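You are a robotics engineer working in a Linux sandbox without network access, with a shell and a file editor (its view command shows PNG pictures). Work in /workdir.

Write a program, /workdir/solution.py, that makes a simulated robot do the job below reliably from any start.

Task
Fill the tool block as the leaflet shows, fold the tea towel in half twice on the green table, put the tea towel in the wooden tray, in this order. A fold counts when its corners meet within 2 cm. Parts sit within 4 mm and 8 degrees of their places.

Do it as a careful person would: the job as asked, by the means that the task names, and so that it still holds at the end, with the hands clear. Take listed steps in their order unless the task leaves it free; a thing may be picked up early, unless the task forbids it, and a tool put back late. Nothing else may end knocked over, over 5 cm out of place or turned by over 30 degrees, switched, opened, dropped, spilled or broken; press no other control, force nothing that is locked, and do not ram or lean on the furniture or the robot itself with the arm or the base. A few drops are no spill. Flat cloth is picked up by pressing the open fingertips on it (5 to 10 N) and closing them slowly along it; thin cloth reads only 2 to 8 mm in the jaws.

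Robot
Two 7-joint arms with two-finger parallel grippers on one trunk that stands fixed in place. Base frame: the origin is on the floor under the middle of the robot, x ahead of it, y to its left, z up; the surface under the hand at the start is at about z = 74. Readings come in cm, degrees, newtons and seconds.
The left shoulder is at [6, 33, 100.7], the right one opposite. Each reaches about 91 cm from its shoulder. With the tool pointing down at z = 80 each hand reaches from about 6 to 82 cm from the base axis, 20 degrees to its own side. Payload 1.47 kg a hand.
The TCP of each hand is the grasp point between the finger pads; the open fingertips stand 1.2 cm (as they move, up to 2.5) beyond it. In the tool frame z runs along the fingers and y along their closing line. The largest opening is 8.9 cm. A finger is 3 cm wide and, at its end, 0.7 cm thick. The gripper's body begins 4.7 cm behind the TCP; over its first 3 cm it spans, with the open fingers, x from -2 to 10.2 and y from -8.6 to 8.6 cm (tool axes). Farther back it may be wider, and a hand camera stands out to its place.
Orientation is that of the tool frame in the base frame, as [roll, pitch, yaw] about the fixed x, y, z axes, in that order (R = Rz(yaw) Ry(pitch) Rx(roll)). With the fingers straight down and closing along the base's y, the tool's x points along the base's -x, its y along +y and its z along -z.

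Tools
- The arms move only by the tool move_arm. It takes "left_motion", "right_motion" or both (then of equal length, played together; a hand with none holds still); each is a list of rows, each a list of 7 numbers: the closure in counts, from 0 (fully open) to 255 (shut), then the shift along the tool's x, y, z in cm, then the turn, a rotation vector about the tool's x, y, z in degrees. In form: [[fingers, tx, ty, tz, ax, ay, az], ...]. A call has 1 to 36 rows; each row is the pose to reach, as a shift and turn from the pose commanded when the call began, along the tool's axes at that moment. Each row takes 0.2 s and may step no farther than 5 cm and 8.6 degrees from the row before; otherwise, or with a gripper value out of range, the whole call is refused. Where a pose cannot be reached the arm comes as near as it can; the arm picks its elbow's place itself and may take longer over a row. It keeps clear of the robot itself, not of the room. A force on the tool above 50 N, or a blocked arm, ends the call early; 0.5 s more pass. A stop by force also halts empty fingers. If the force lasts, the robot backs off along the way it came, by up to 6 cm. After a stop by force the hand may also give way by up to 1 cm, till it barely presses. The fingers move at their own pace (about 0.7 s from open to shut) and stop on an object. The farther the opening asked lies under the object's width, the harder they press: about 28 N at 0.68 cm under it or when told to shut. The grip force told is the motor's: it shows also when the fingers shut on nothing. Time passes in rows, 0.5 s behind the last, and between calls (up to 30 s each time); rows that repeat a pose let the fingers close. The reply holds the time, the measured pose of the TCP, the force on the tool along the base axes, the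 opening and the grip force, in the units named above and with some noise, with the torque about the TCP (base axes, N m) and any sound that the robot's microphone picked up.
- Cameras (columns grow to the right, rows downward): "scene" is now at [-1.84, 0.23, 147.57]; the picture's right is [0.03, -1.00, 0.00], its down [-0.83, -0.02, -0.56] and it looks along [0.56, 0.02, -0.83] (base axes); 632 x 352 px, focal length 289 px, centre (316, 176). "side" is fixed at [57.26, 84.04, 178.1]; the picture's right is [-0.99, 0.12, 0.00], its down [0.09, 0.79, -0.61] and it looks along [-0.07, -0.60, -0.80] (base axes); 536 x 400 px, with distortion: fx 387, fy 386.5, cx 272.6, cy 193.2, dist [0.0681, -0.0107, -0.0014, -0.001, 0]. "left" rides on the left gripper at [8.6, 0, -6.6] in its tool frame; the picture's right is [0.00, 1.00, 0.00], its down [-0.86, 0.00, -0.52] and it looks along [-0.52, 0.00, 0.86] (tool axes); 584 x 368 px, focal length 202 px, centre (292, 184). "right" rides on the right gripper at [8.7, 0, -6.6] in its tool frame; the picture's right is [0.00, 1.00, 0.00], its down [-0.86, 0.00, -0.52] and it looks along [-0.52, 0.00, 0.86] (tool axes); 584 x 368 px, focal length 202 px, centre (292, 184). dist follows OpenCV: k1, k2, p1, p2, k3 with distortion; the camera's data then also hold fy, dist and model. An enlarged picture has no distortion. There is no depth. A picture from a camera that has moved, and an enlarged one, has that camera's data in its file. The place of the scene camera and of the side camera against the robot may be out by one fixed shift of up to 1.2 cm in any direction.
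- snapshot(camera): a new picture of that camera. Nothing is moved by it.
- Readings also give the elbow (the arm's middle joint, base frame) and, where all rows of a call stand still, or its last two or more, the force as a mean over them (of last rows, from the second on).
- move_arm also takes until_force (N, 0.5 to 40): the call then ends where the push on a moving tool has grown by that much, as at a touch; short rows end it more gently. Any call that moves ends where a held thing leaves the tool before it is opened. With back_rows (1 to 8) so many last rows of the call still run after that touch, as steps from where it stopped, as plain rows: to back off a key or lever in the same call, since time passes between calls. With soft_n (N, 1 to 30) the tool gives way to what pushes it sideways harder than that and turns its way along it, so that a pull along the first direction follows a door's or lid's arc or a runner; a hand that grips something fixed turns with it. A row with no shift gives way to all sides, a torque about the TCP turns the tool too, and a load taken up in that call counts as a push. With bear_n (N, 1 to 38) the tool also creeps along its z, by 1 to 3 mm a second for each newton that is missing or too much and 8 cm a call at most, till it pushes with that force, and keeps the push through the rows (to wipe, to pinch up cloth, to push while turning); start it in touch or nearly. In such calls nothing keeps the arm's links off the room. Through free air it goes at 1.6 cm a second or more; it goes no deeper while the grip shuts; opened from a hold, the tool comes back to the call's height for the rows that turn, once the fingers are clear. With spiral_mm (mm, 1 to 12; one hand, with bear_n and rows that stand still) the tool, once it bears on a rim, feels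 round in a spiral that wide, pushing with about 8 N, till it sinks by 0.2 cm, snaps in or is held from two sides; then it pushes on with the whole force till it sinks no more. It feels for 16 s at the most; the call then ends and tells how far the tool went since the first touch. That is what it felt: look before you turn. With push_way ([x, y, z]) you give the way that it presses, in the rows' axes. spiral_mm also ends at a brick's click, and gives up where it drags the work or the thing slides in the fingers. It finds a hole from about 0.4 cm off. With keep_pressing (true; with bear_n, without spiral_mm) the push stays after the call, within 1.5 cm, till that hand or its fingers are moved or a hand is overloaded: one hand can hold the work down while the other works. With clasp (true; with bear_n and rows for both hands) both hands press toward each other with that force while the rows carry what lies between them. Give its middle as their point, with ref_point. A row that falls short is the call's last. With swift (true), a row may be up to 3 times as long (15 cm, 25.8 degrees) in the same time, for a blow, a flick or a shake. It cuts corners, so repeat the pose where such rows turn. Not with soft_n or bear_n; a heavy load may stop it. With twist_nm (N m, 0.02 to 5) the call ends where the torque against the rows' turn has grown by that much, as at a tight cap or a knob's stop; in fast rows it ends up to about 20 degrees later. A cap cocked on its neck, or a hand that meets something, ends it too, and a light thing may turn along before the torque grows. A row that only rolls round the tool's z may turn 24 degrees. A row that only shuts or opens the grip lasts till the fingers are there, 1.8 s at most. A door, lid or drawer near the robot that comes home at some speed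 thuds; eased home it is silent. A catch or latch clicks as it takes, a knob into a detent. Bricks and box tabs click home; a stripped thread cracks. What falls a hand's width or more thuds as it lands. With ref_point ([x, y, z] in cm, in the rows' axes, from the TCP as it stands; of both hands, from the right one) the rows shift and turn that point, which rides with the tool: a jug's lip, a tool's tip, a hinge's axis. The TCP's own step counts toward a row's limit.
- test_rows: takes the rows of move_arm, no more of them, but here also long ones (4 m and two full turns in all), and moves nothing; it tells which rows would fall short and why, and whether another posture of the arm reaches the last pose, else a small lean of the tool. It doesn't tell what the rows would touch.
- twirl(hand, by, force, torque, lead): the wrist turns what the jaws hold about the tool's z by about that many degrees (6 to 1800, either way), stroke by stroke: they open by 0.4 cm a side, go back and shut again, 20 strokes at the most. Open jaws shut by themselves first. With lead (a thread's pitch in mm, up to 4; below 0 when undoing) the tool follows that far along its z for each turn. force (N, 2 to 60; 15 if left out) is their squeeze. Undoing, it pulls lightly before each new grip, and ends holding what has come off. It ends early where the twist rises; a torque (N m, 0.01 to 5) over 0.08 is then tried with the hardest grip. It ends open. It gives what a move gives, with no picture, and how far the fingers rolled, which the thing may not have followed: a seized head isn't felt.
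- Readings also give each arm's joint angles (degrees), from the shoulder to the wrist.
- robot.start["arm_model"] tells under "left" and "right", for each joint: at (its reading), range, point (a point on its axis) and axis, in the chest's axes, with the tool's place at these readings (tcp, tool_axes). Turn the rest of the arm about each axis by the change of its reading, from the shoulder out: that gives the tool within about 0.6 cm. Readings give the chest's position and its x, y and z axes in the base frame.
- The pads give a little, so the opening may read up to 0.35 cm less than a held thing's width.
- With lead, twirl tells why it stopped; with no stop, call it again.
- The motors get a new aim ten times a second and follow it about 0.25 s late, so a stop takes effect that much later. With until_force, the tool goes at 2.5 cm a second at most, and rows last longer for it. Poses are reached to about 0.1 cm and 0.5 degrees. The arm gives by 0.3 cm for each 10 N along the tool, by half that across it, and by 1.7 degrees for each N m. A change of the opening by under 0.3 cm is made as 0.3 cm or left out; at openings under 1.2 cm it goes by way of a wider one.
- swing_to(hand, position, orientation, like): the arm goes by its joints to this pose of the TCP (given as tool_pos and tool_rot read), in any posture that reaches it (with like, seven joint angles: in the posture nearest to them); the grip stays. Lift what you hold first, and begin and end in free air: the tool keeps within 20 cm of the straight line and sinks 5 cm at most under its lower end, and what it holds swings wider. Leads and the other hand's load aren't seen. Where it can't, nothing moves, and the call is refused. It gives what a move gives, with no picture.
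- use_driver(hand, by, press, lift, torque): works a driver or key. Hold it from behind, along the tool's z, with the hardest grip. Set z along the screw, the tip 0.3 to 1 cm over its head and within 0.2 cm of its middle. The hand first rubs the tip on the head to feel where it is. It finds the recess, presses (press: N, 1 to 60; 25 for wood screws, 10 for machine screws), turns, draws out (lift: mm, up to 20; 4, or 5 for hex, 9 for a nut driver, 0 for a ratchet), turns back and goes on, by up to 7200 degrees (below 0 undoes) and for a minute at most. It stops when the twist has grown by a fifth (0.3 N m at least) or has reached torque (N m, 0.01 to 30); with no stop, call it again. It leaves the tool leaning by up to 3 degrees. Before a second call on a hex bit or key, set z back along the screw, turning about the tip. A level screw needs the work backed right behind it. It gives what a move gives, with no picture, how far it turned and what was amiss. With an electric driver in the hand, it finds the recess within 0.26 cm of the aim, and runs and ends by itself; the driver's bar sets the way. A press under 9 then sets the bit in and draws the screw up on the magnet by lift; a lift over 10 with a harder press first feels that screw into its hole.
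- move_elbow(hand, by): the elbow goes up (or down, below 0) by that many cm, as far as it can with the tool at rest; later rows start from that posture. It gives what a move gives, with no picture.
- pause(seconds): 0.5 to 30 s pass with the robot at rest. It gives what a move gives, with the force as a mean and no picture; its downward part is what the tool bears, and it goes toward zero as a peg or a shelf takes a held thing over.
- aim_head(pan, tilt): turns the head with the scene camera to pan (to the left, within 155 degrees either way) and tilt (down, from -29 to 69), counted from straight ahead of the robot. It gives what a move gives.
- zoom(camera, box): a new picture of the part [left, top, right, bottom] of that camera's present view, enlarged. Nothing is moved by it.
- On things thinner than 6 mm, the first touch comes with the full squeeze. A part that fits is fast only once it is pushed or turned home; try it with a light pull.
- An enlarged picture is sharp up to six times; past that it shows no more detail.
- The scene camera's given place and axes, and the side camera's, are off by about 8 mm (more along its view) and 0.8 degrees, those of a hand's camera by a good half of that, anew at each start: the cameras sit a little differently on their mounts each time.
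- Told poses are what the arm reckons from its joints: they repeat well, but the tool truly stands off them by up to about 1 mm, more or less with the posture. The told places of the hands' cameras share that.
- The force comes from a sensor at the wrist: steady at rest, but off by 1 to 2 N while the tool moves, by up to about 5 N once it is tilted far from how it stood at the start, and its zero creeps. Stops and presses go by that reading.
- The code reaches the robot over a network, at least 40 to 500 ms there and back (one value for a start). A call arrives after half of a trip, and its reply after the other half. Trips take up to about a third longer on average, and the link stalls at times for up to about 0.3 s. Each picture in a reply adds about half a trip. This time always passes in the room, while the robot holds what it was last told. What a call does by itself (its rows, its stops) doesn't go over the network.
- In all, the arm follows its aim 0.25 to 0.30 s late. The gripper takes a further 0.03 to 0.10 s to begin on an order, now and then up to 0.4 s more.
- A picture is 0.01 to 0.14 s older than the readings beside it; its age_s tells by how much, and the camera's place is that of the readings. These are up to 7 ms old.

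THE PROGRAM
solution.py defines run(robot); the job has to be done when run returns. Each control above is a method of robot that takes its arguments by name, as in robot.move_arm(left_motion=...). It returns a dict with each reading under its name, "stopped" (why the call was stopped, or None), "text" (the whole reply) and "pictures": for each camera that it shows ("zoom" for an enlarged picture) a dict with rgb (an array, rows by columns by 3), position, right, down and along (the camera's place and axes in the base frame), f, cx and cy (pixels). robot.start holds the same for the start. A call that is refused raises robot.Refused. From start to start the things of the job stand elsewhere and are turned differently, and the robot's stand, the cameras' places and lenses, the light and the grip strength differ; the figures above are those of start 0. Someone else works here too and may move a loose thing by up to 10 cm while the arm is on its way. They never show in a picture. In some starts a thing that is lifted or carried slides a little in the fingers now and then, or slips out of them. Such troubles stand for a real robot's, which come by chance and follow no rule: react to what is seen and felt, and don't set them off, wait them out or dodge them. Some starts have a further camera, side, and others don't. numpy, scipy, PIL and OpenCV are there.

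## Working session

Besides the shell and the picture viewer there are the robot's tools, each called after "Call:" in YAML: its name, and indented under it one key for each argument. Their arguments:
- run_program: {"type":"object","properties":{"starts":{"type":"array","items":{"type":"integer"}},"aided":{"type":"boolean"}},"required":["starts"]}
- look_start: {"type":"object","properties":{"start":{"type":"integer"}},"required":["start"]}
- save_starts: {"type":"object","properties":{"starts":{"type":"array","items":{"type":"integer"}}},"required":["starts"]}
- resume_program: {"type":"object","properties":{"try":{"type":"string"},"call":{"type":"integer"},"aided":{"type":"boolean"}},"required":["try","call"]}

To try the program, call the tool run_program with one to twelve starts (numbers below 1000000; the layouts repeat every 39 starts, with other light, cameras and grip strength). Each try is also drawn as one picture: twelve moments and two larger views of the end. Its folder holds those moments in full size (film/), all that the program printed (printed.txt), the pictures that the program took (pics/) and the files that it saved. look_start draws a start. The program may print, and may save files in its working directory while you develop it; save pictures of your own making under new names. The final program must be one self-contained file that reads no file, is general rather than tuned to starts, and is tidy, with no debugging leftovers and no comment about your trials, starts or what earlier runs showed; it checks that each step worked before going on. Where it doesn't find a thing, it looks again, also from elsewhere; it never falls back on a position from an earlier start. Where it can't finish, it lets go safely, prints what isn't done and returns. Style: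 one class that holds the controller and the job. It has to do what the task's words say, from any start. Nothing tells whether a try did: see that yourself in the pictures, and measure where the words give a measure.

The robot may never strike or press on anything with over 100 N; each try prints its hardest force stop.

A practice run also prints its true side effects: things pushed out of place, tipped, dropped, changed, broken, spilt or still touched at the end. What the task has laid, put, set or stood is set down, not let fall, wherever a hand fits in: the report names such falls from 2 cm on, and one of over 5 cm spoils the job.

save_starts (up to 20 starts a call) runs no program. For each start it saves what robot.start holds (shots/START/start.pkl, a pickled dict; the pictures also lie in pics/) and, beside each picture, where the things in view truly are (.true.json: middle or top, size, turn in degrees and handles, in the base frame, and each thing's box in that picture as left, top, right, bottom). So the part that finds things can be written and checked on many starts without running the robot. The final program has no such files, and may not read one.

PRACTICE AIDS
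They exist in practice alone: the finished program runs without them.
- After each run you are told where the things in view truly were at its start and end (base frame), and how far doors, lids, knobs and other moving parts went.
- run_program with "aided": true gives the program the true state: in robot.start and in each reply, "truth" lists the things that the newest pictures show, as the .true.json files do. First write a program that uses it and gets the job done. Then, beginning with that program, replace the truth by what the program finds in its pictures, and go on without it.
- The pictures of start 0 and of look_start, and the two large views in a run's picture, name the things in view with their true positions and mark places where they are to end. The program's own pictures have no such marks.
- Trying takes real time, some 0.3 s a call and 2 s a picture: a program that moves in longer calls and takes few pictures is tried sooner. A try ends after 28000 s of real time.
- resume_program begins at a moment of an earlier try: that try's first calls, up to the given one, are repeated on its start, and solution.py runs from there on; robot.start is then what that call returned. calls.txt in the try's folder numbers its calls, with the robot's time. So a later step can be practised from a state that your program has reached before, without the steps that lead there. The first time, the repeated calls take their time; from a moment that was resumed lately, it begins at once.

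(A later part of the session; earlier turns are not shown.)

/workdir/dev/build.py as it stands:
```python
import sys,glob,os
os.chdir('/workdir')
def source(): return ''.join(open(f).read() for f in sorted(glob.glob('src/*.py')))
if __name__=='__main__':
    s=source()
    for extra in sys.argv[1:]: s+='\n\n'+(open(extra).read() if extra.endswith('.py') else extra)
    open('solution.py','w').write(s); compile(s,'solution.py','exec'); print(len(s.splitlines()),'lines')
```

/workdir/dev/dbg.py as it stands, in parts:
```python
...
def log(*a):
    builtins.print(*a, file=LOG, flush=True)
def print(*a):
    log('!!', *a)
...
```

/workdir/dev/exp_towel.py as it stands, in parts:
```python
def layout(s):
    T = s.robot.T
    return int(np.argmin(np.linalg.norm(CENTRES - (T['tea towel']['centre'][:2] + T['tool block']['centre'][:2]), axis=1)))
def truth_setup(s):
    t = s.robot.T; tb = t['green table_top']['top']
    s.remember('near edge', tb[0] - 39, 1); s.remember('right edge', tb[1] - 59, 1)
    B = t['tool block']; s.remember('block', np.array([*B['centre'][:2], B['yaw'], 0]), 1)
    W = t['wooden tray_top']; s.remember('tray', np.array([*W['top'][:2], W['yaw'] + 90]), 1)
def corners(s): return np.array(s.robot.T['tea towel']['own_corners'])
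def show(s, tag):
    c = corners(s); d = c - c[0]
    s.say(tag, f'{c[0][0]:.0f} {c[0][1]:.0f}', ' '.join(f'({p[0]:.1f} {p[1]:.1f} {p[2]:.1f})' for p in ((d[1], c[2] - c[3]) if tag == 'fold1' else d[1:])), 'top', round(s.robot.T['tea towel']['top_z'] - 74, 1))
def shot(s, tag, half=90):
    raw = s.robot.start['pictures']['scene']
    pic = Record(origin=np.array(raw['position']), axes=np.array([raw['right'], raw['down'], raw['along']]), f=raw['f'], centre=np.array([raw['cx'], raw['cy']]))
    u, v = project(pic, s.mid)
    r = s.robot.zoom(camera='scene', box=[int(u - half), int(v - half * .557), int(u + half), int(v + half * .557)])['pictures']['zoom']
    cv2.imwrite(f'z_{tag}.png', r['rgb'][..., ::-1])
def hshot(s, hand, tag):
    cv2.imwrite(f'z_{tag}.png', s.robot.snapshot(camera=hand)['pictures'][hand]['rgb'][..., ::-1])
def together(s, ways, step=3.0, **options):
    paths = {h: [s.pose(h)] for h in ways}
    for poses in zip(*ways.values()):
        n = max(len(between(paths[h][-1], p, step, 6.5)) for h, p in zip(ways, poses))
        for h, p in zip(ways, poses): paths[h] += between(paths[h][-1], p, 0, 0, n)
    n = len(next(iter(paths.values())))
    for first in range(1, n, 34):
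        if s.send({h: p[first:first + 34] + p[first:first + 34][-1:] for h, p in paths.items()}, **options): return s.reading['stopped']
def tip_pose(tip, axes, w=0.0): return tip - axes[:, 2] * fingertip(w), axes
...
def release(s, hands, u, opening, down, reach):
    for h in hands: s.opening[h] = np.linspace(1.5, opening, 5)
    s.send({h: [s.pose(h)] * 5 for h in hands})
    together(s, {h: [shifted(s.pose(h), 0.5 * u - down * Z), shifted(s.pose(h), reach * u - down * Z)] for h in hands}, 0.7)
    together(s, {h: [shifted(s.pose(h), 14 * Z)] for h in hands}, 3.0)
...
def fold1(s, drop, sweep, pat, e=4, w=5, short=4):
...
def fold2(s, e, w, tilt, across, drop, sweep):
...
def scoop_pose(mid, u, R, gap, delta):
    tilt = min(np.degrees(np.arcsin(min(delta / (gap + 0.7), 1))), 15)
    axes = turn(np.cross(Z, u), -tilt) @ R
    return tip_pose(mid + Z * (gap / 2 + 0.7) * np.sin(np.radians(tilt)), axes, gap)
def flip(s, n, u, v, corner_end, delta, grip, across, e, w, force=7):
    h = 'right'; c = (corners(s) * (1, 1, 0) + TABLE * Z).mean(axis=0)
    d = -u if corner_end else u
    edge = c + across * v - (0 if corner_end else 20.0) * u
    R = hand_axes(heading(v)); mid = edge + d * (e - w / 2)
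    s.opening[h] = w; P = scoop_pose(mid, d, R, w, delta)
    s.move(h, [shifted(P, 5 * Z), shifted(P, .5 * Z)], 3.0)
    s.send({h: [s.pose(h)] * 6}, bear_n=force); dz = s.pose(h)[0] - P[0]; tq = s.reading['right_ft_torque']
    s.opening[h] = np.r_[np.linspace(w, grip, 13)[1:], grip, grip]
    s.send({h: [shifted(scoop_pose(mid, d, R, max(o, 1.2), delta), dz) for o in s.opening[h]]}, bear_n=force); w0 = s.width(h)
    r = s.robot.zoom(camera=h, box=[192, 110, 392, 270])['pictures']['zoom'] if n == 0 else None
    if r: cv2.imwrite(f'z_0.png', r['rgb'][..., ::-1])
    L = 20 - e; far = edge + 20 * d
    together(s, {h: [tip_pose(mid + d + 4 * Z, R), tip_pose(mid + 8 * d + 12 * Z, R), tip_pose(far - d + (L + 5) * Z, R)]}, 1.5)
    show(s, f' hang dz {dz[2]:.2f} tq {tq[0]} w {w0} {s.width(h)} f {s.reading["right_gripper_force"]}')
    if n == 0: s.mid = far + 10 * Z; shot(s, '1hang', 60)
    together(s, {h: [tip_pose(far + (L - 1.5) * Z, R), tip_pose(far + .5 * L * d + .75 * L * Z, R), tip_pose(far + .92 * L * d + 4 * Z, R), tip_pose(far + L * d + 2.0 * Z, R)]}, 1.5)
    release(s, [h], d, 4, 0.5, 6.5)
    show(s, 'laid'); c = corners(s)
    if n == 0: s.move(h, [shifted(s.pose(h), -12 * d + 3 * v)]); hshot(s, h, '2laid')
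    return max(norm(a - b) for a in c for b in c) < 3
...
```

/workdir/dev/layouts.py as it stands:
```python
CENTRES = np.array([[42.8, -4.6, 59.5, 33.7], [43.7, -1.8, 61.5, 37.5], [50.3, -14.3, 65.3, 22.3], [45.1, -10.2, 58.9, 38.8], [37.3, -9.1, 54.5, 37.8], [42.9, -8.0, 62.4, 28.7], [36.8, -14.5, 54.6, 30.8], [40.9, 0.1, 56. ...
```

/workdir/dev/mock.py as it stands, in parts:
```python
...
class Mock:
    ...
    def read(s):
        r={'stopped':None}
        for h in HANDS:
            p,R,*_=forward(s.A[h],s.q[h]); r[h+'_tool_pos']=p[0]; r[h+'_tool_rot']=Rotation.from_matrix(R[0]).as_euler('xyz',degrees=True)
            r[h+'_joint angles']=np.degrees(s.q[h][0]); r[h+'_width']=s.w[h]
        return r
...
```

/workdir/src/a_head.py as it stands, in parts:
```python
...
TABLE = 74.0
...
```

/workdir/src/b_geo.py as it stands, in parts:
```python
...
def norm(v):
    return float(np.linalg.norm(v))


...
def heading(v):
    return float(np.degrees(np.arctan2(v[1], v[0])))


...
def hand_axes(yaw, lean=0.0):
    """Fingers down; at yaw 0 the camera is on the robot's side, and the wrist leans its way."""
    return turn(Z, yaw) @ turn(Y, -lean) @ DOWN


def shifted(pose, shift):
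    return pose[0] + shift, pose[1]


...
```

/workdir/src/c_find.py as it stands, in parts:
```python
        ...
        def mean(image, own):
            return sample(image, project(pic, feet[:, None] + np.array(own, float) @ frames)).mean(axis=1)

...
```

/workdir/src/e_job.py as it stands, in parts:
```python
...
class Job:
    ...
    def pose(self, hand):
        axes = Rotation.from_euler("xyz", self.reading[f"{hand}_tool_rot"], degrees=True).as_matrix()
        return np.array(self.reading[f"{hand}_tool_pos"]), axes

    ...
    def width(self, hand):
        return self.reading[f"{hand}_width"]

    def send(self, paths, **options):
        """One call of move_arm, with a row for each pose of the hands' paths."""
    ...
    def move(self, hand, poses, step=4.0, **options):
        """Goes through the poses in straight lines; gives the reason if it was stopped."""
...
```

```bash
cd /workdir && cat src/c_find.py src/d_arm.py
```

```text
# ------------------------------------------------------------------------------- finding things

def find_table(pic):
    """The table's near edge (x) and right edge (y); None for one that the picture doesn't show."""
    free = top_view(pic, pic.free, 0.0) > 0.99
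    green = ndimage.binary_opening((top_view(pic, colour_map(pic, "green"), 0.0) > 0.5) & free, iterations=2)
    edges = []
    for axis, places in ((1, GRID[:, 0, 0]), (0, GRID[0, :, 1])):
        count, seen = green.sum(axis=axis), free.sum(axis=axis)
        first = int(np.argmax(count * CELL > 12))
        beyond = np.take(free, max(first - 8, 0), axis=1 - axis) & np.take(green, first + 2, axis=1 - axis, mode="clip")
        edges.append(places[first] - CELL / 2 if first > 8 and beyond.sum() * CELL > 8 else None)
    return edges


def leaflet_points():
    depth, width, height = LEAFLET_SIZE
    return np.array([(x * depth / 2, y * width / 2, (1 - abs(x)) * height) for x in (-1, 0, 1) for y in (-1, 1)])


def find_leaflet(pic, near_edge):
    """The pose of the leaflet, which stands like a roof, by the rim of its front."""
    depth, width, height = LEAFLET_SIZE

    def front(y, up):
        return -depth / 2 * (1 - up / height), y, up

    across, ups = np.linspace(-20, 20, 13), np.linspace(1.5, 11, 6)
    inner = np.array([front(y, 0.5) for y in across] + [front(s * 20.6, z) for s in (-1, 1) for z in ups])
    outer = np.array([(-depth / 2 - 0.7, y, 0) for y in across] + [front(s * 21.6, z) for s in (-1, 1) for z in ups])
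    paper = colour_map(pic, "paper")
    middle, best = np.array([near_edge + 54, 22, 0]), 0
    for spans, step, blur in (((22, 34, 30), (1.2, 1.5, 4), 0.8), ((1.6, 2.4, 5), (0.2, 0.3, 0.7), 0.2)):
        soft = cv2.GaussianBlur(paper, (0, 0), blur * pic.f / 50)
        xs, ys, yaws = (m + np.arange(-r, r + 0.01, s) for m, r, s in zip(middle, spans, step))
        spots, best = np.array(list(product(xs, ys, [0.0])))[:, None], -1
        for yaw in yaws:
            a, b = (project(pic, place((0, 0, yaw), own) + spots) for own in (inner, outer))
            seen = (sample(pic.free, a) > 0.99) & (sample(pic.free, b) > 0.99)
            score = ((sample(soft, a) - sample(soft, b)) * seen).mean(axis=1)
            if score.max() > best:
                best, middle = score.max(), np.r_[spots[score.argmax(), 0, :2], yaw]
    face = project(pic, place(middle, [front(y, z) for y in across for z in (2, 5, 8, 11)]))
    seen = sample(pic.free, face) > 0.99
    if seen.sum() < 15 or sample(colour_map(pic, "green"), face)[seen].mean() > 0.15:
        return None, 0
    return (middle, best) if best > 0.3 else (None, 0)


def search_block(pic, allowed):
    """The rough pose of the block anywhere in the picture, by its rings."""
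    wood = top_view(pic, colour_map(pic, "wood") * pic.free, BLOCK_SIZE[2])
    cells = np.argwhere(cv2.blur(wood, (28, 28))[::2, ::2] > 0.22) * 2
    cells = cells[allowed(GRID[tuple(cells.T)])]
    if not len(cells):
        return None
    responses = {}
    for colour in (*TOOLS, "white"):
        radius = np.hypot(*np.mgrid[-12:13, -12:13]) * CELL - (KIND[colour].ring - 0.25)
        ring, round_it = abs(radius) < 0.3, abs(radius - 0.85) < 0.3
        view = top_view(pic, colour_map(pic, colour) * pic.free, BLOCK_SIZE[2])
        response = cv2.filter2D(view, -1, ring / ring.sum() - round_it / round_it.sum())
        responses[colour] = ndimage.maximum_filter(np.clip(response, 0, 0.5), 3)
    best, pose = 0.9, None
    for yaw in range(0, 360, 3):
        score = 0
        for colour, response in responses.items():
            spots = cells + (turn(Z, yaw) @ HOLES[colour])[:2] / CELL
            score = score + sample(response, spots[:, ::-1])
        if score.max() > best:
            best, pose = score.max(), np.r_[GRID[tuple(cells[score.argmax()])], yaw]
    return pose


def fit_block(pic, pose, reaches=(0.6, 0.3, 0.12, 0.06)):
    """The block's pose and its height error from its rings; None where too few of them fit."""
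    angles = np.arange(0, 360, 10)
    own = np.concatenate([arc_outline(HOLES[c], np.eye(3), KIND[c].ring, angles) for c in KIND], axis=1)
    other = 0.5 * (1 - colour_map(pic, "wood")) * (1 - colour_map(pic, "green"))
    maps = [np.maximum(colour_map(pic, colour), other) for colour in KIND]

    def model(x):
        outline = own @ turn(Z, x[2]).T
        outline[0] += (x[0], x[1], TABLE + x[3])
        return outline

    def inside(pixels):
        return np.concatenate([sample(m, p) for m, p in zip(maps, np.split(pixels, len(maps)))])

    x, found = fit_outline(pic, model, np.r_[pose[:3], 0], (0.5, 0.5, 3, 0.15), reaches, inside)
    shown = sample(pic.free, project(pic, model(x)[0])) > 0.99
    rings = found.reshape(len(KIND), -1).sum(axis=1)
    band = [sample(colour_map(pic, c), project(pic, place(x, arc_outline(
        HOLES[c], np.eye(3), KIND[c].ring - 0.2, angles)[0]))).mean() for c in (*TOOLS, "white")]
    good = (rings >= 12).sum() >= 3 and found.sum() > 0.3 * shown.sum() and sum(b > 0.2 for b in band) >= 2
    return x if good else None


def find_tray(pic, block):
    wood = top_view(pic, colour_map(pic, "wood") * pic.free, TRAY_SIZE[2] / 2) > 0.5
    if block is not None:
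        wood &= ~within_footprint(block, BLOCK_SIZE, GRID, 2.0)
    for points in blobs(ndimage.binary_opening(ndimage.binary_closing(wood, iterations=2), iterations=5), 350):
        pose, length, width = bounding_box(points)
        if -1 < length - TRAY_SIZE[0] < 4 and -1 < width - TRAY_SIZE[1] < 4:
            return pose
    return None


def towel_points(pic, allowed, height=0.1):
    """The cells of GRID that the towel covers, known by its pale ground and red stripes."""
    stripes = top_view(pic, colour_map(pic, "stripe") * pic.free, height)
    cloth = (top_view(pic, colour_map(pic, "paper") * pic.free, height) + stripes > 0.5) & allowed(GRID)
    cloth = ndimage.binary_opening(ndimage.binary_fill_holes(ndimage.binary_closing(cloth)), iterations=7)
    for points in blobs(cloth, 150):
        cells = tuple(np.round((points - GRID[0, 0]) / CELL).astype(int).T)
        if 0.06 < stripes[cells].mean() < 0.7:
            return points
    return None


def find_towel(pic, allowed):
    """The pose of the open towel, and how far what is seen of it falls short of its size."""
    points = towel_points(pic, allowed)
    if points is None:
        return None, 0
    pose, *size = bounding_box(points)
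    return pose, 1 + abs(size - TOWEL_SIZE).sum()


def find_tool(pic, colour, allowed):
    """A lying tool as (foot, axis), from its handle and the stem that leaves it."""
    match = colour_map(pic, colour)
    mask = ndimage.binary_closing(top_view(pic, match * pic.free, TOOL.radius) > 0.4, iterations=2)
    for points in blobs(ndimage.binary_opening(mask), 6.0)[:6]:
        pose, length, width = bounding_box(points)
        if not (6.8 < length < 11.5 and 0.9 < width < 3.4 and allowed(pose[:2])):
            continue

        def handle(x):
            axis = turn(Z, x[2]) @ X
            return np.array([x[0], x[1], TABLE + TOOL.radius]) - axis * TOOL.handle / 2, axis

        def model(x):
            return cylinder_outline(pic.origin, *handle(x), TOOL.radius, TOOL.handle, np.linspace(0.5, 8, 16))

        x, found = fit_outline(pic, model, pose, (0.5, 0.5, 5), (0.6, 0.25, 0.1), lambda p: sample(match, p))
        if found[:32].mean() < 0.5 or found[32:].mean() < 0.15:
            continue
        stems = []
        for yaw in (x[2], x[2] + 180):
            foot, axis = handle(np.r_[x[:2], yaw])
            line = foot + np.linspace(9.3, 11.2, 8)[:, None] * axis
            middle, left, right = (sample(pic.log, project(pic, line + k * np.cross(Z, axis))) for k in (0, -0.55, 0.55))
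            contrast = np.minimum(np.linalg.norm(middle - left, axis=1), np.linalg.norm(middle - right, axis=1))
            head = project(pic, foot + np.linspace(12, 13.6, 5)[:, None] * axis)
            shown = sample(pic.free, project(pic, line)) > 0.99
            stems.append(np.median(contrast * shown) * (1.2 - sample(colour_map(pic, "green"), head).mean()))
        if max(stems) > 0.06 and max(stems) > 2 * min(stems):
            return handle(np.r_[x[:2], x[2] + 180 * np.argmax(stems)])
    return None


def cap_outline(eye, foot, axis):
    cap = foot + axis * (VIAL.length - VIAL.cap)
    return cylinder_outline(eye, cap, axis, VIAL.cap_radius, VIAL.cap, (0.3, 0.6, 0.9), span=85)


def find_vials(pic, colours, allowed, ground):
    """The feet of the standing vials of these colours; ground tells which pixels are open table."""
    seen = []
    for colour in VIALS:
        match = colour_map(pic, colour) * pic.free
        view = cv2.blur(top_view(pic, match, VIAL.length), (7, 7))
        spots = GRID[view > 0.45]
        spots = spots[allowed(spots)]
        if not len(spots):
            continue
        feet = np.c_[spots, np.full(len(spots), TABLE)]
        away = unit((feet - pic.origin) * (1, 1, 0))
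        frames = np.stack([away, np.cross(Z, away), np.tile(Z, (len(away), 1))], axis=1)

        def mean(image, own):
            return sample(image, project(pic, feet[:, None] + np.array(own, float) @ frames)).mean(axis=1)

        top = [(0, 0, 6), (1, 0, 6), (-1, 0, 6), (0, 1, 6), (0, -1, 6), (-1.35, 0, 5.4)]
        rim = [(2.0, 0, 6), (1.4, 1.4, 6), (1.4, -1.4, 6), (0, 2, 6), (0, -2, 6)]
        body = [(-1.3, y, z) for y in (-0.4, 0.4) for z in (0.8, 2, 3.2)]
        around = [(0, y, z) for y in (-2.2, 2.2) for z in (0.3, 3, 5.5)] + [(-2.4, y, 0) for y in (-1, 0, 1)]
        score = (mean(match, top) * (1 - 0.7 * mean(match, rim)) * (1 - 0.8 * mean(colour_map(pic, "green"), body))
                 * np.minimum(1, 0.1 + 1.5 * mean(ground, around)) * (1 - 0.7 * mean(match, around)))
        for _ in range(3):
            best = score.argmax()
            if score[best] > 0.35:
                seen.append((score[best], colour, feet[best]))
            score[np.linalg.norm(feet - feet[best], axis=1) < 2.5] = 0
    found, taken = {}, []
    for _, colour, foot in sorted(seen, key=lambda item: -item[0]):
        if colour in found or any(norm(foot - other) < 2.5 for other in taken):
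            continue
        like = np.maximum(colour_map(pic, colour), 0.6 * (1 - colour_map(pic, "green")))
        x, edges = fit_outline(pic, lambda x: cap_outline(pic.origin, np.r_[x, TABLE], Z), foot[:2],
                               (0.5, 0.5), (0.5, 0.2, 0.1), lambda p: sample(like, p))
        if edges[-15:].mean() > 0.55 and edges.mean() > 0.45:
            found[colour] = np.r_[x, TABLE]
            taken.append(found[colour])
    return {colour: foot for colour, foot in found.items() if colour in colours}


def shows_bare_table(pic, colour, foot, axis):
    """Whether the picture plainly shows the table where the part should be."""
    heights = (2, 4, 6) if KIND[colour] is TOOL else (4.9, 5.4, 5.9)
    pixels = project(pic, foot + np.outer(heights, axis))
    return sample(colour_map(pic, "green") * pic.free, pixels).min() > 0.7 and norm(foot - pic.origin) < 55


def part_outline(eye, colour, foot, axis):
    if KIND[colour] is TOOL:
        return cylinder_outline(eye, foot, axis, TOOL.radius, TOOL.handle, np.linspace(0.4, 8, 20))
    filling = cylinder_outline(eye, foot + 0.2 * axis, axis, 1.3, 3.0, np.linspace(0.3, 2.7, 6))[:, :-15]
    return np.concatenate([filling, cap_outline(eye, foot, axis)], axis=1)


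def fit_part(pic, colour, foot, axis, axes, spread):
    """The foot and axis of a part near the given ones, and the share of its outline that fits.

    The part may be shifted along the three axes and turned about the second, by about spread.
    """
    pivot = 6.8 if KIND[colour] is TOOL else 4.2
    match = colour_map(pic, colour)
    if KIND[colour] is VIAL:
        match = np.maximum(match, 0.5 * (1 - colour_map(pic, "green")))

    def pose(x):
        turned = turn(axes[:, 1], x[3]) @ axis
        return foot + axes @ x[:3] + pivot * (axis - turned), turned

    x, found = fit_outline(pic, lambda x: part_outline(pic.origin, colour, *pose(x)), np.zeros(4), spread,
                           (0.5, 0.25, 0.12, 0.06), lambda pixels: sample(match, pixels))
    return (*pose(x), found.mean())


# ------------------------------------------------------------------------------ arms and grasps

def arm_chain(start, hand):
    model, chest = start["arm_model"][hand], np.array(start["chest position"])
    axes = unit(model["axis"])
    cross = np.array([np.cross(np.eye(3), axis) for axis in axes])
    return Record(rest=np.radians(model["at"]), limits=np.radians(model["range"]), axes=axes, cross=cross,
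                  cross2=cross @ cross, points=model["point"] + chest, tcp=model["tcp"] + chest,
                  tool=np.transpose(model["tool_axes"]), side=1 if hand == "left" else -1)


def forward(arm, joints):
    """For each row of joint angles: the TCP, the hand's axes, and each joint's place and axis."""
    change = (joints - arm.rest)[..., None, None]
    turns = np.eye(3) + np.sin(change) * arm.cross + (1 - np.cos(change)) * arm.cross2
    rotation, shift, points, axes = np.tile(np.eye(3), (len(joints), 1, 1)), 0, [], []
    for k in range(7):
        points.append(rotation @ arm.points[k] + shift)
        axes.append(rotation @ arm.axes[k])
        rotation = rotation @ turns[:, k]
        shift = points[-1] - rotation @ arm.points[k]
    return rotation @ arm.tcp + shift, rotation @ arm.tool, np.stack(points, 1), np.stack(axes, 1)


def jacobian(tcp, points, axes):
    """How each joint moves the hand: shift (in units of 30 cm) and turn."""
    return np.concatenate([np.cross(axes, tcp[:, None] - points) / 30, axes], axis=2)


def inverse(arm, joints, pose, rounds):
    """Each row of joint angles brought to the pose by the least change, and whether it got there."""
    free = np.ones_like(joints)
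    for _ in range(rounds):
        tcp, rotation, points, axes = forward(arm, joints)
        spin = Rotation.from_matrix(pose[1] @ rotation.transpose(0, 2, 1)).as_rotvec()
        error = np.hstack([(pose[0] - tcp) / 30, spin])
        slopes = jacobian(tcp, points, axes) * free[..., None]
        step = slopes @ np.linalg.solve(slopes.transpose(0, 2, 1) @ slopes + 1e-4 * np.eye(6), error[..., None])
        wanted = joints + step[..., 0] * 0.4 / np.maximum(abs(step).max(axis=1), 0.4)
        joints = np.clip(wanted, *arm.limits.T)
        free *= joints == wanted
    return joints, np.linalg.norm(error, axis=1) < 0.01


def ease(arm, path):
    """How well a joint path keeps off the joints' limits, stretched poses and a low elbow."""
    tcp, _, points, axes = forward(arm, path)
    room = np.degrees(np.minimum(path - arm.limits[:, 0], arm.limits[:, 1] - path).min())
    weakest = np.linalg.svd(jacobian(tcp, points, axes), compute_uv=False).min()
    return min(room, 25) / 2 + 150 * min(weakest, 0.3) + (points[:, 3, 2] - points[:, 0, 2]).min()


def follow(arm, joints, poses):
    """The joint paths along the poses, from those rows of joint angles that can follow them."""
    paths = joints[:, None]
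    for pose in dense(poses, 3, 6)[1:]:
        joints, good = inverse(arm, paths[:, -1], pose, 5)
        good &= abs(joints - paths[:, -1]).max(axis=1) < 0.9
        good &= joints[:, 3] > np.minimum(STRETCHED, paths[:, -1, 3] - 0.01)
        paths = np.concatenate([paths, joints[:, None]], axis=1)[good]
        if not len(paths):
            break
    return paths


def postures(arm, poses):
    """Joint paths along the poses, elbow up, from many first postures."""
    way = -arm.side * np.radians(heading(poses[0][0] - arm.points[0]))
    seeds = np.array([(way - swivel, -0.3, swivel, 1.8, wrist, 1.3, roll) for swivel, wrist, roll in
                      product(np.radians(np.arange(-90, 91, 30)), (-0.8, 0.8), (-2.2, 0, 2.2))])
    joints, good = inverse(arm, seeds, poses[0], 25)
    good &= joints[:, 3] > STRETCHED
    return follow(arm, joints[good], poses) if good.any() else []


def link_points(arm, joints):
    """Points along the arm from the shoulder to the wrist, for each row of joint angles."""
    _, rotation, points, axes = forward(arm, joints)
    forearm = points[:, 4] + axes[:, 4] * ((points[:, 3] - points[:, 4]) * axes[:, 4]).sum(axis=1, keepdims=True)
    wrist = [points[:, 6] - back * rotation[:, :, 2] for back in (9.7, 5.0)]
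    corners = [points[:, 1], points[:, 2], points[:, 3], forearm, points[:, 4], *wrist]
    return np.concatenate([np.linspace(a, b, n + 1, axis=1)[:, 1:] for a, b, n in
                           zip(corners, corners[1:], (4, 1, 1, 6, 2, 1))], axis=1)


def dense(poses, step, degrees):
    return [poses[0]] + [pose for a, b in zip(poses, poses[1:]) for pose in between(a, b, step, degrees)]


def clearance(clouds, bodies, enough=3.0):
    """The least distance from the bodies of point clouds, an array of (clouds, points, 3)."""
    middles = clouds.mean(axis=1)
    sizes = np.linalg.norm(clouds - middles[:, None], axis=2).max(axis=1)
    centres, extents = np.array([body.centre for body in bodies]), [body.extent for body in bodies]
    gaps = (np.linalg.norm(middles[:, None] - centres, axis=2) - sizes[:, None]).min(axis=0) - extents
    for body in compress(bodies, gaps < enough):
        near = distance_to(body, middles) - sizes < enough
        if near.any():
            enough = min(enough, distance_to(body, clouds[near]).min())
    return enough


def hand_clearance(poses, width, bodies, load=None):
    """How clear of the bodies the hand stays on its way through the poses, with a load if given."""
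    pieces = hand_pieces(round(width, 1))
    groups = [np.vstack([pieces[k] for k in group]) for group in ((0, 1, 2, 6, 7, 8), (3, 4, 5, 9, 10, 11), (12, 13), (14, 15, 16))]
    if load is not None:
        groups.append(part_points(load.colour, load.foot, load.axis))
    positions, axes = map(np.array, zip(*dense(poses, 1.0, 4)))
    least = 3.0
    for points in groups:
        least = clearance(positions[:, None] + points @ axes.transpose(0, 2, 1), bodies, least)
    return least


def part_points(colour, foot, axis):
    kind = KIND[colour]
    rim = arc_outline(foot, frame_along(axis), kind.radius, np.arange(0, 360, 45))[0]
    return np.vstack([rim + s * axis for s in np.linspace(0, kind.length, 12)])


def load_of(colour, pose, foot, axis):
    """A part as the hand at this pose holds it: its foot and axis in the hand's frame."""
    return Record(colour=colour, foot=(foot - pose[0]) @ pose[1] * (1, 0, 1), axis=unit(axis @ pose[1] * (1, 0, 1)))


def upright_lean(load):
    return float(np.degrees(np.arctan2(-load.axis[0], -load.axis[2])))


def pose_for(load, foot, yaw, lean):
    """The hand's pose that has the load's foot at this place."""
    axes = hand_axes(yaw, lean)
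    return foot - axes @ load.foot, axes


def grasp_pose(colour, foot, axis, yaw, lean):
    """The hand's pose that takes a part: a standing one by its upper half, a lying one from the table up."""
    kind, slant = KIND[colour], abs(np.sin(np.radians(lean)))
    if axis[2] > 0.7:
        tip = foot + axis * (3.4 if kind is VIAL else 5.8) + hand_axes(yaw) @ X * (0.0 if kind is VIAL else 0.3)
    else:
        tip = foot + axis * (3.3 if kind is VIAL else 5.8)
        tip[2] = TABLE + kind.radius - 0.62 * kind.radius / TOOL.radius + 1.6 * slant
    axes = hand_axes(yaw, lean)
    return tip - axes[:, 2] * fingertip(2 * kind.radius), axes


def grasp_angles(colour, axis, outward):
    """The (yaw, lean) pairs that can take a part, likeliest first; outward is its heading from the shoulder."""
    if axis[2] < 0.7:
        return [(heading(axis), lean) for lean in (-47, -52, -42, -35, 0, -20)] + [(heading(-axis), 0)]
    leans = (0, 15, 30, 40, 48) if KIND[colour] is VIAL else (43,)
    pairs = product((0, -20, 20, -40, 40, -65, 65, -90, 90, -135, 135, 180), leans)
    return [(outward + aside, lean) for aside, lean in sorted(pairs, key=lambda p: abs(p[0]) + 1.5 * p[1])]


def free_routes(start, goal, width, bodies, load=None):
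    """Ways between two poses, low and short ones first.

    They keep the hand well clear of the bodies, except on its way straight up and straight down.
    """
    def room(*poses):
        return hand_clearance(poses, width, bodies, load)

    leaving, arriving = (min(0.3, room(pose) - 0.15) for pose in (start, goal))
    if norm(start[0] - goal[0]) < 2.5 and room(start, goal) > min(leaving, arriving):
        yield [goal]
    lowest, inward = min(start[0][2], goal[0][2]), unit((35 - start[0][0], -start[0][1], 0))
    choices = product((0, 2, 4, 6.5, 9, 12, 16, 20, 25), ((0, 0), (7, 0), (15, 0), (0, 6)))
    for rise, (back, away) in sorted(choices, key=lambda c: c[0] + 0.8 * c[1][0] + 3 * c[1][1]):
        first, last = (shifted(pose, max(lowest + rise - pose[0][2], 0) * Z) for pose in (start, goal))
        first = shifted(first, away * inward)
        middle = shifted(between(first, last, 1, 1, 2)[0], -back * X)
        if room(first, middle, last) > 1.2 and room(start, first) > leaving and room(last, goal) > arriving:
            yield [first, middle, last, goal]


def perch(pose):
    """A place in free air near the robot, from which the arm can change its posture."""
    return np.clip(pose[0], (36, -36, TABLE + 30), (50, 42, TABLE + 30)), pose[1]
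```

```bash
cd /workdir && python - <<'E'
s=open('dev/exp_towel.py').read()
s=s[:s.index('def flip(')]+'''
def flip(s, n, u, v, corner_end, delta, slide, across, e, w, force=7):
    h = 'right'; c = (corners(s) * (1, 1, 0) + TABLE * Z).mean(axis=0)
    length = 2 * (c - s.robot.T['tea towel']['centre']) @ u
    d = -u if corner_end else u
    edge = c + across * v - (0 if corner_end else length) * u
    R = hand_axes(heading(v)); mid = edge + d * (e - w / 2)
    s.opening[h] = w; P = scoop_pose(mid, d, R, w, delta)
    s.move(h, [shifted(P, 5 * Z), shifted(P, .5 * Z)], 3.0)
    s.send({h: [s.pose(h)] * 6}, bear_n=force); dz = s.pose(h)[0] - P[0]; tq = np.dot(s.reading['right_ft_torque'], np.cross(d, Z))
    s.opening[h] = np.r_[np.linspace(w, 0, 15)[1:], 0, 0]
    lag = np.r_[w, s.opening[h][:-1]] * 0 + s.opening[h]
    s.send({h: [shifted(scoop_pose(mid + d * slide * (w - max(o, 1.0)) / 2, d, R, max(o, 1.2), delta), dz) for o in lag]}, bear_n=force); w0 = s.width(h)
    mid = mid + d * slide * (w - 1) / 2
    if n == 0: cv2.imwrite(f'z_0.png', s.robot.zoom(camera=h, box=[192, 110, 392, 270])['pictures']['zoom']['rgb'][..., ::-1])
    L = 20 - e; far = edge + 20 * d
    together(s, {h: [tip_pose(mid + d + 4 * Z, R), tip_pose(mid + 8 * d + 12 * Z, R), tip_pose(far - d + (L + 5) * Z, R)]}, 1.5)
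    show(s, f' hang len {length:.1f} dz {dz[2]:.2f} tq {tq:.2f} w {w0} {s.width(h)}')
    if n == 0: s.mid = far + 10 * Z; shot(s, '1hang', 60)
    together(s, {h: [tip_pose(far + 2 * d + (L + 1) * Z, R), tip_pose(far + .55 * L * d + .75 * L * Z, R), tip_pose(far + .95 * L * d + 4 * Z, R), tip_pose(far + (L + 1) * d + 2.0 * Z, R)]}, 1.5)
    release(s, [h], d, 4, 0.5, 6.5)
    show(s, 'laid'); c = corners(s)
    if n == 0: s.move(h, [shifted(s.pose(h), -12 * d + 3 * v)]); hshot(s, h, '2laid')
    return max(norm(a - b) for a in c for b in c) < 3
def MAIN(s):
    truth_setup(s); del s.seen['block']; i = layout(s)
    P = {0: (0, .6, 1, 6.9, 4, 5.5), 1: (0, .8, 1, 6.9, 3, 4.5), 3: (0, .4, 1, 6.9, 3, 5), 4: (0, .6, 1, 6.9, 2.2, 4), 10: (0, .6, 1.3, 6.9, 3.5, 5),
         11: (1, .8, 0, 6, 4, 5), 19: (1, .8, 1, 6, 4, 5.5), 21: (1, .65, 1, 6, 5, 6.5), 30: (1, .65, .5, 6, 4, 5.5), 31: (1, 1.0, 1, 6, 4, 5.5), 36: (1, .65, 0, 6, 5.5, 7)}[i]
    log(P); fold1(s, 1.2, .9, 0); u, v, B = fold2(s, 4, 5, 1, 6, 2, 1.5)
    for n in range(3):
        if not flip(s, n, u, v, *P): break
        u = -u
'''
open('dev/exp_towel.py','w').write(s)
E
python dev/build.py dev/dbg.py dev/layouts.py dev/exp_towel.py; cat dev/lg.sh; python -c "
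import json;print([t for t in json.load(open('shots/0/pics/000_scene.true.json')) if 'towel' in str(t)][:1])" 2>&1 | cut -c1-600
```

```text
1616 lines
#!/bin/bash
# compact log view: lg.sh dir [from-call] [to-call]
grep -v -e t-shirt -e 'as much as was asked' $1/log.txt | awk -v a=${2:-0} -v b=${3:-99999} '{ if (match($0,/\[[0-9]+/)==1 || match($0,/^   \[[0-9]+/)==1) { s=$0; sub(/^ *\[/,"",s); n=s+0 } if (n>=a && n<=b) print }' | sed -E 's/ +/ /g; s/\[ /[/g; s/ \]/]/g; s/ p[0-9]+ t[0-9]+\]/]/; s/truth moved/TM/; s/little //; s/([ \[-])0\./\1./g'
[]
```

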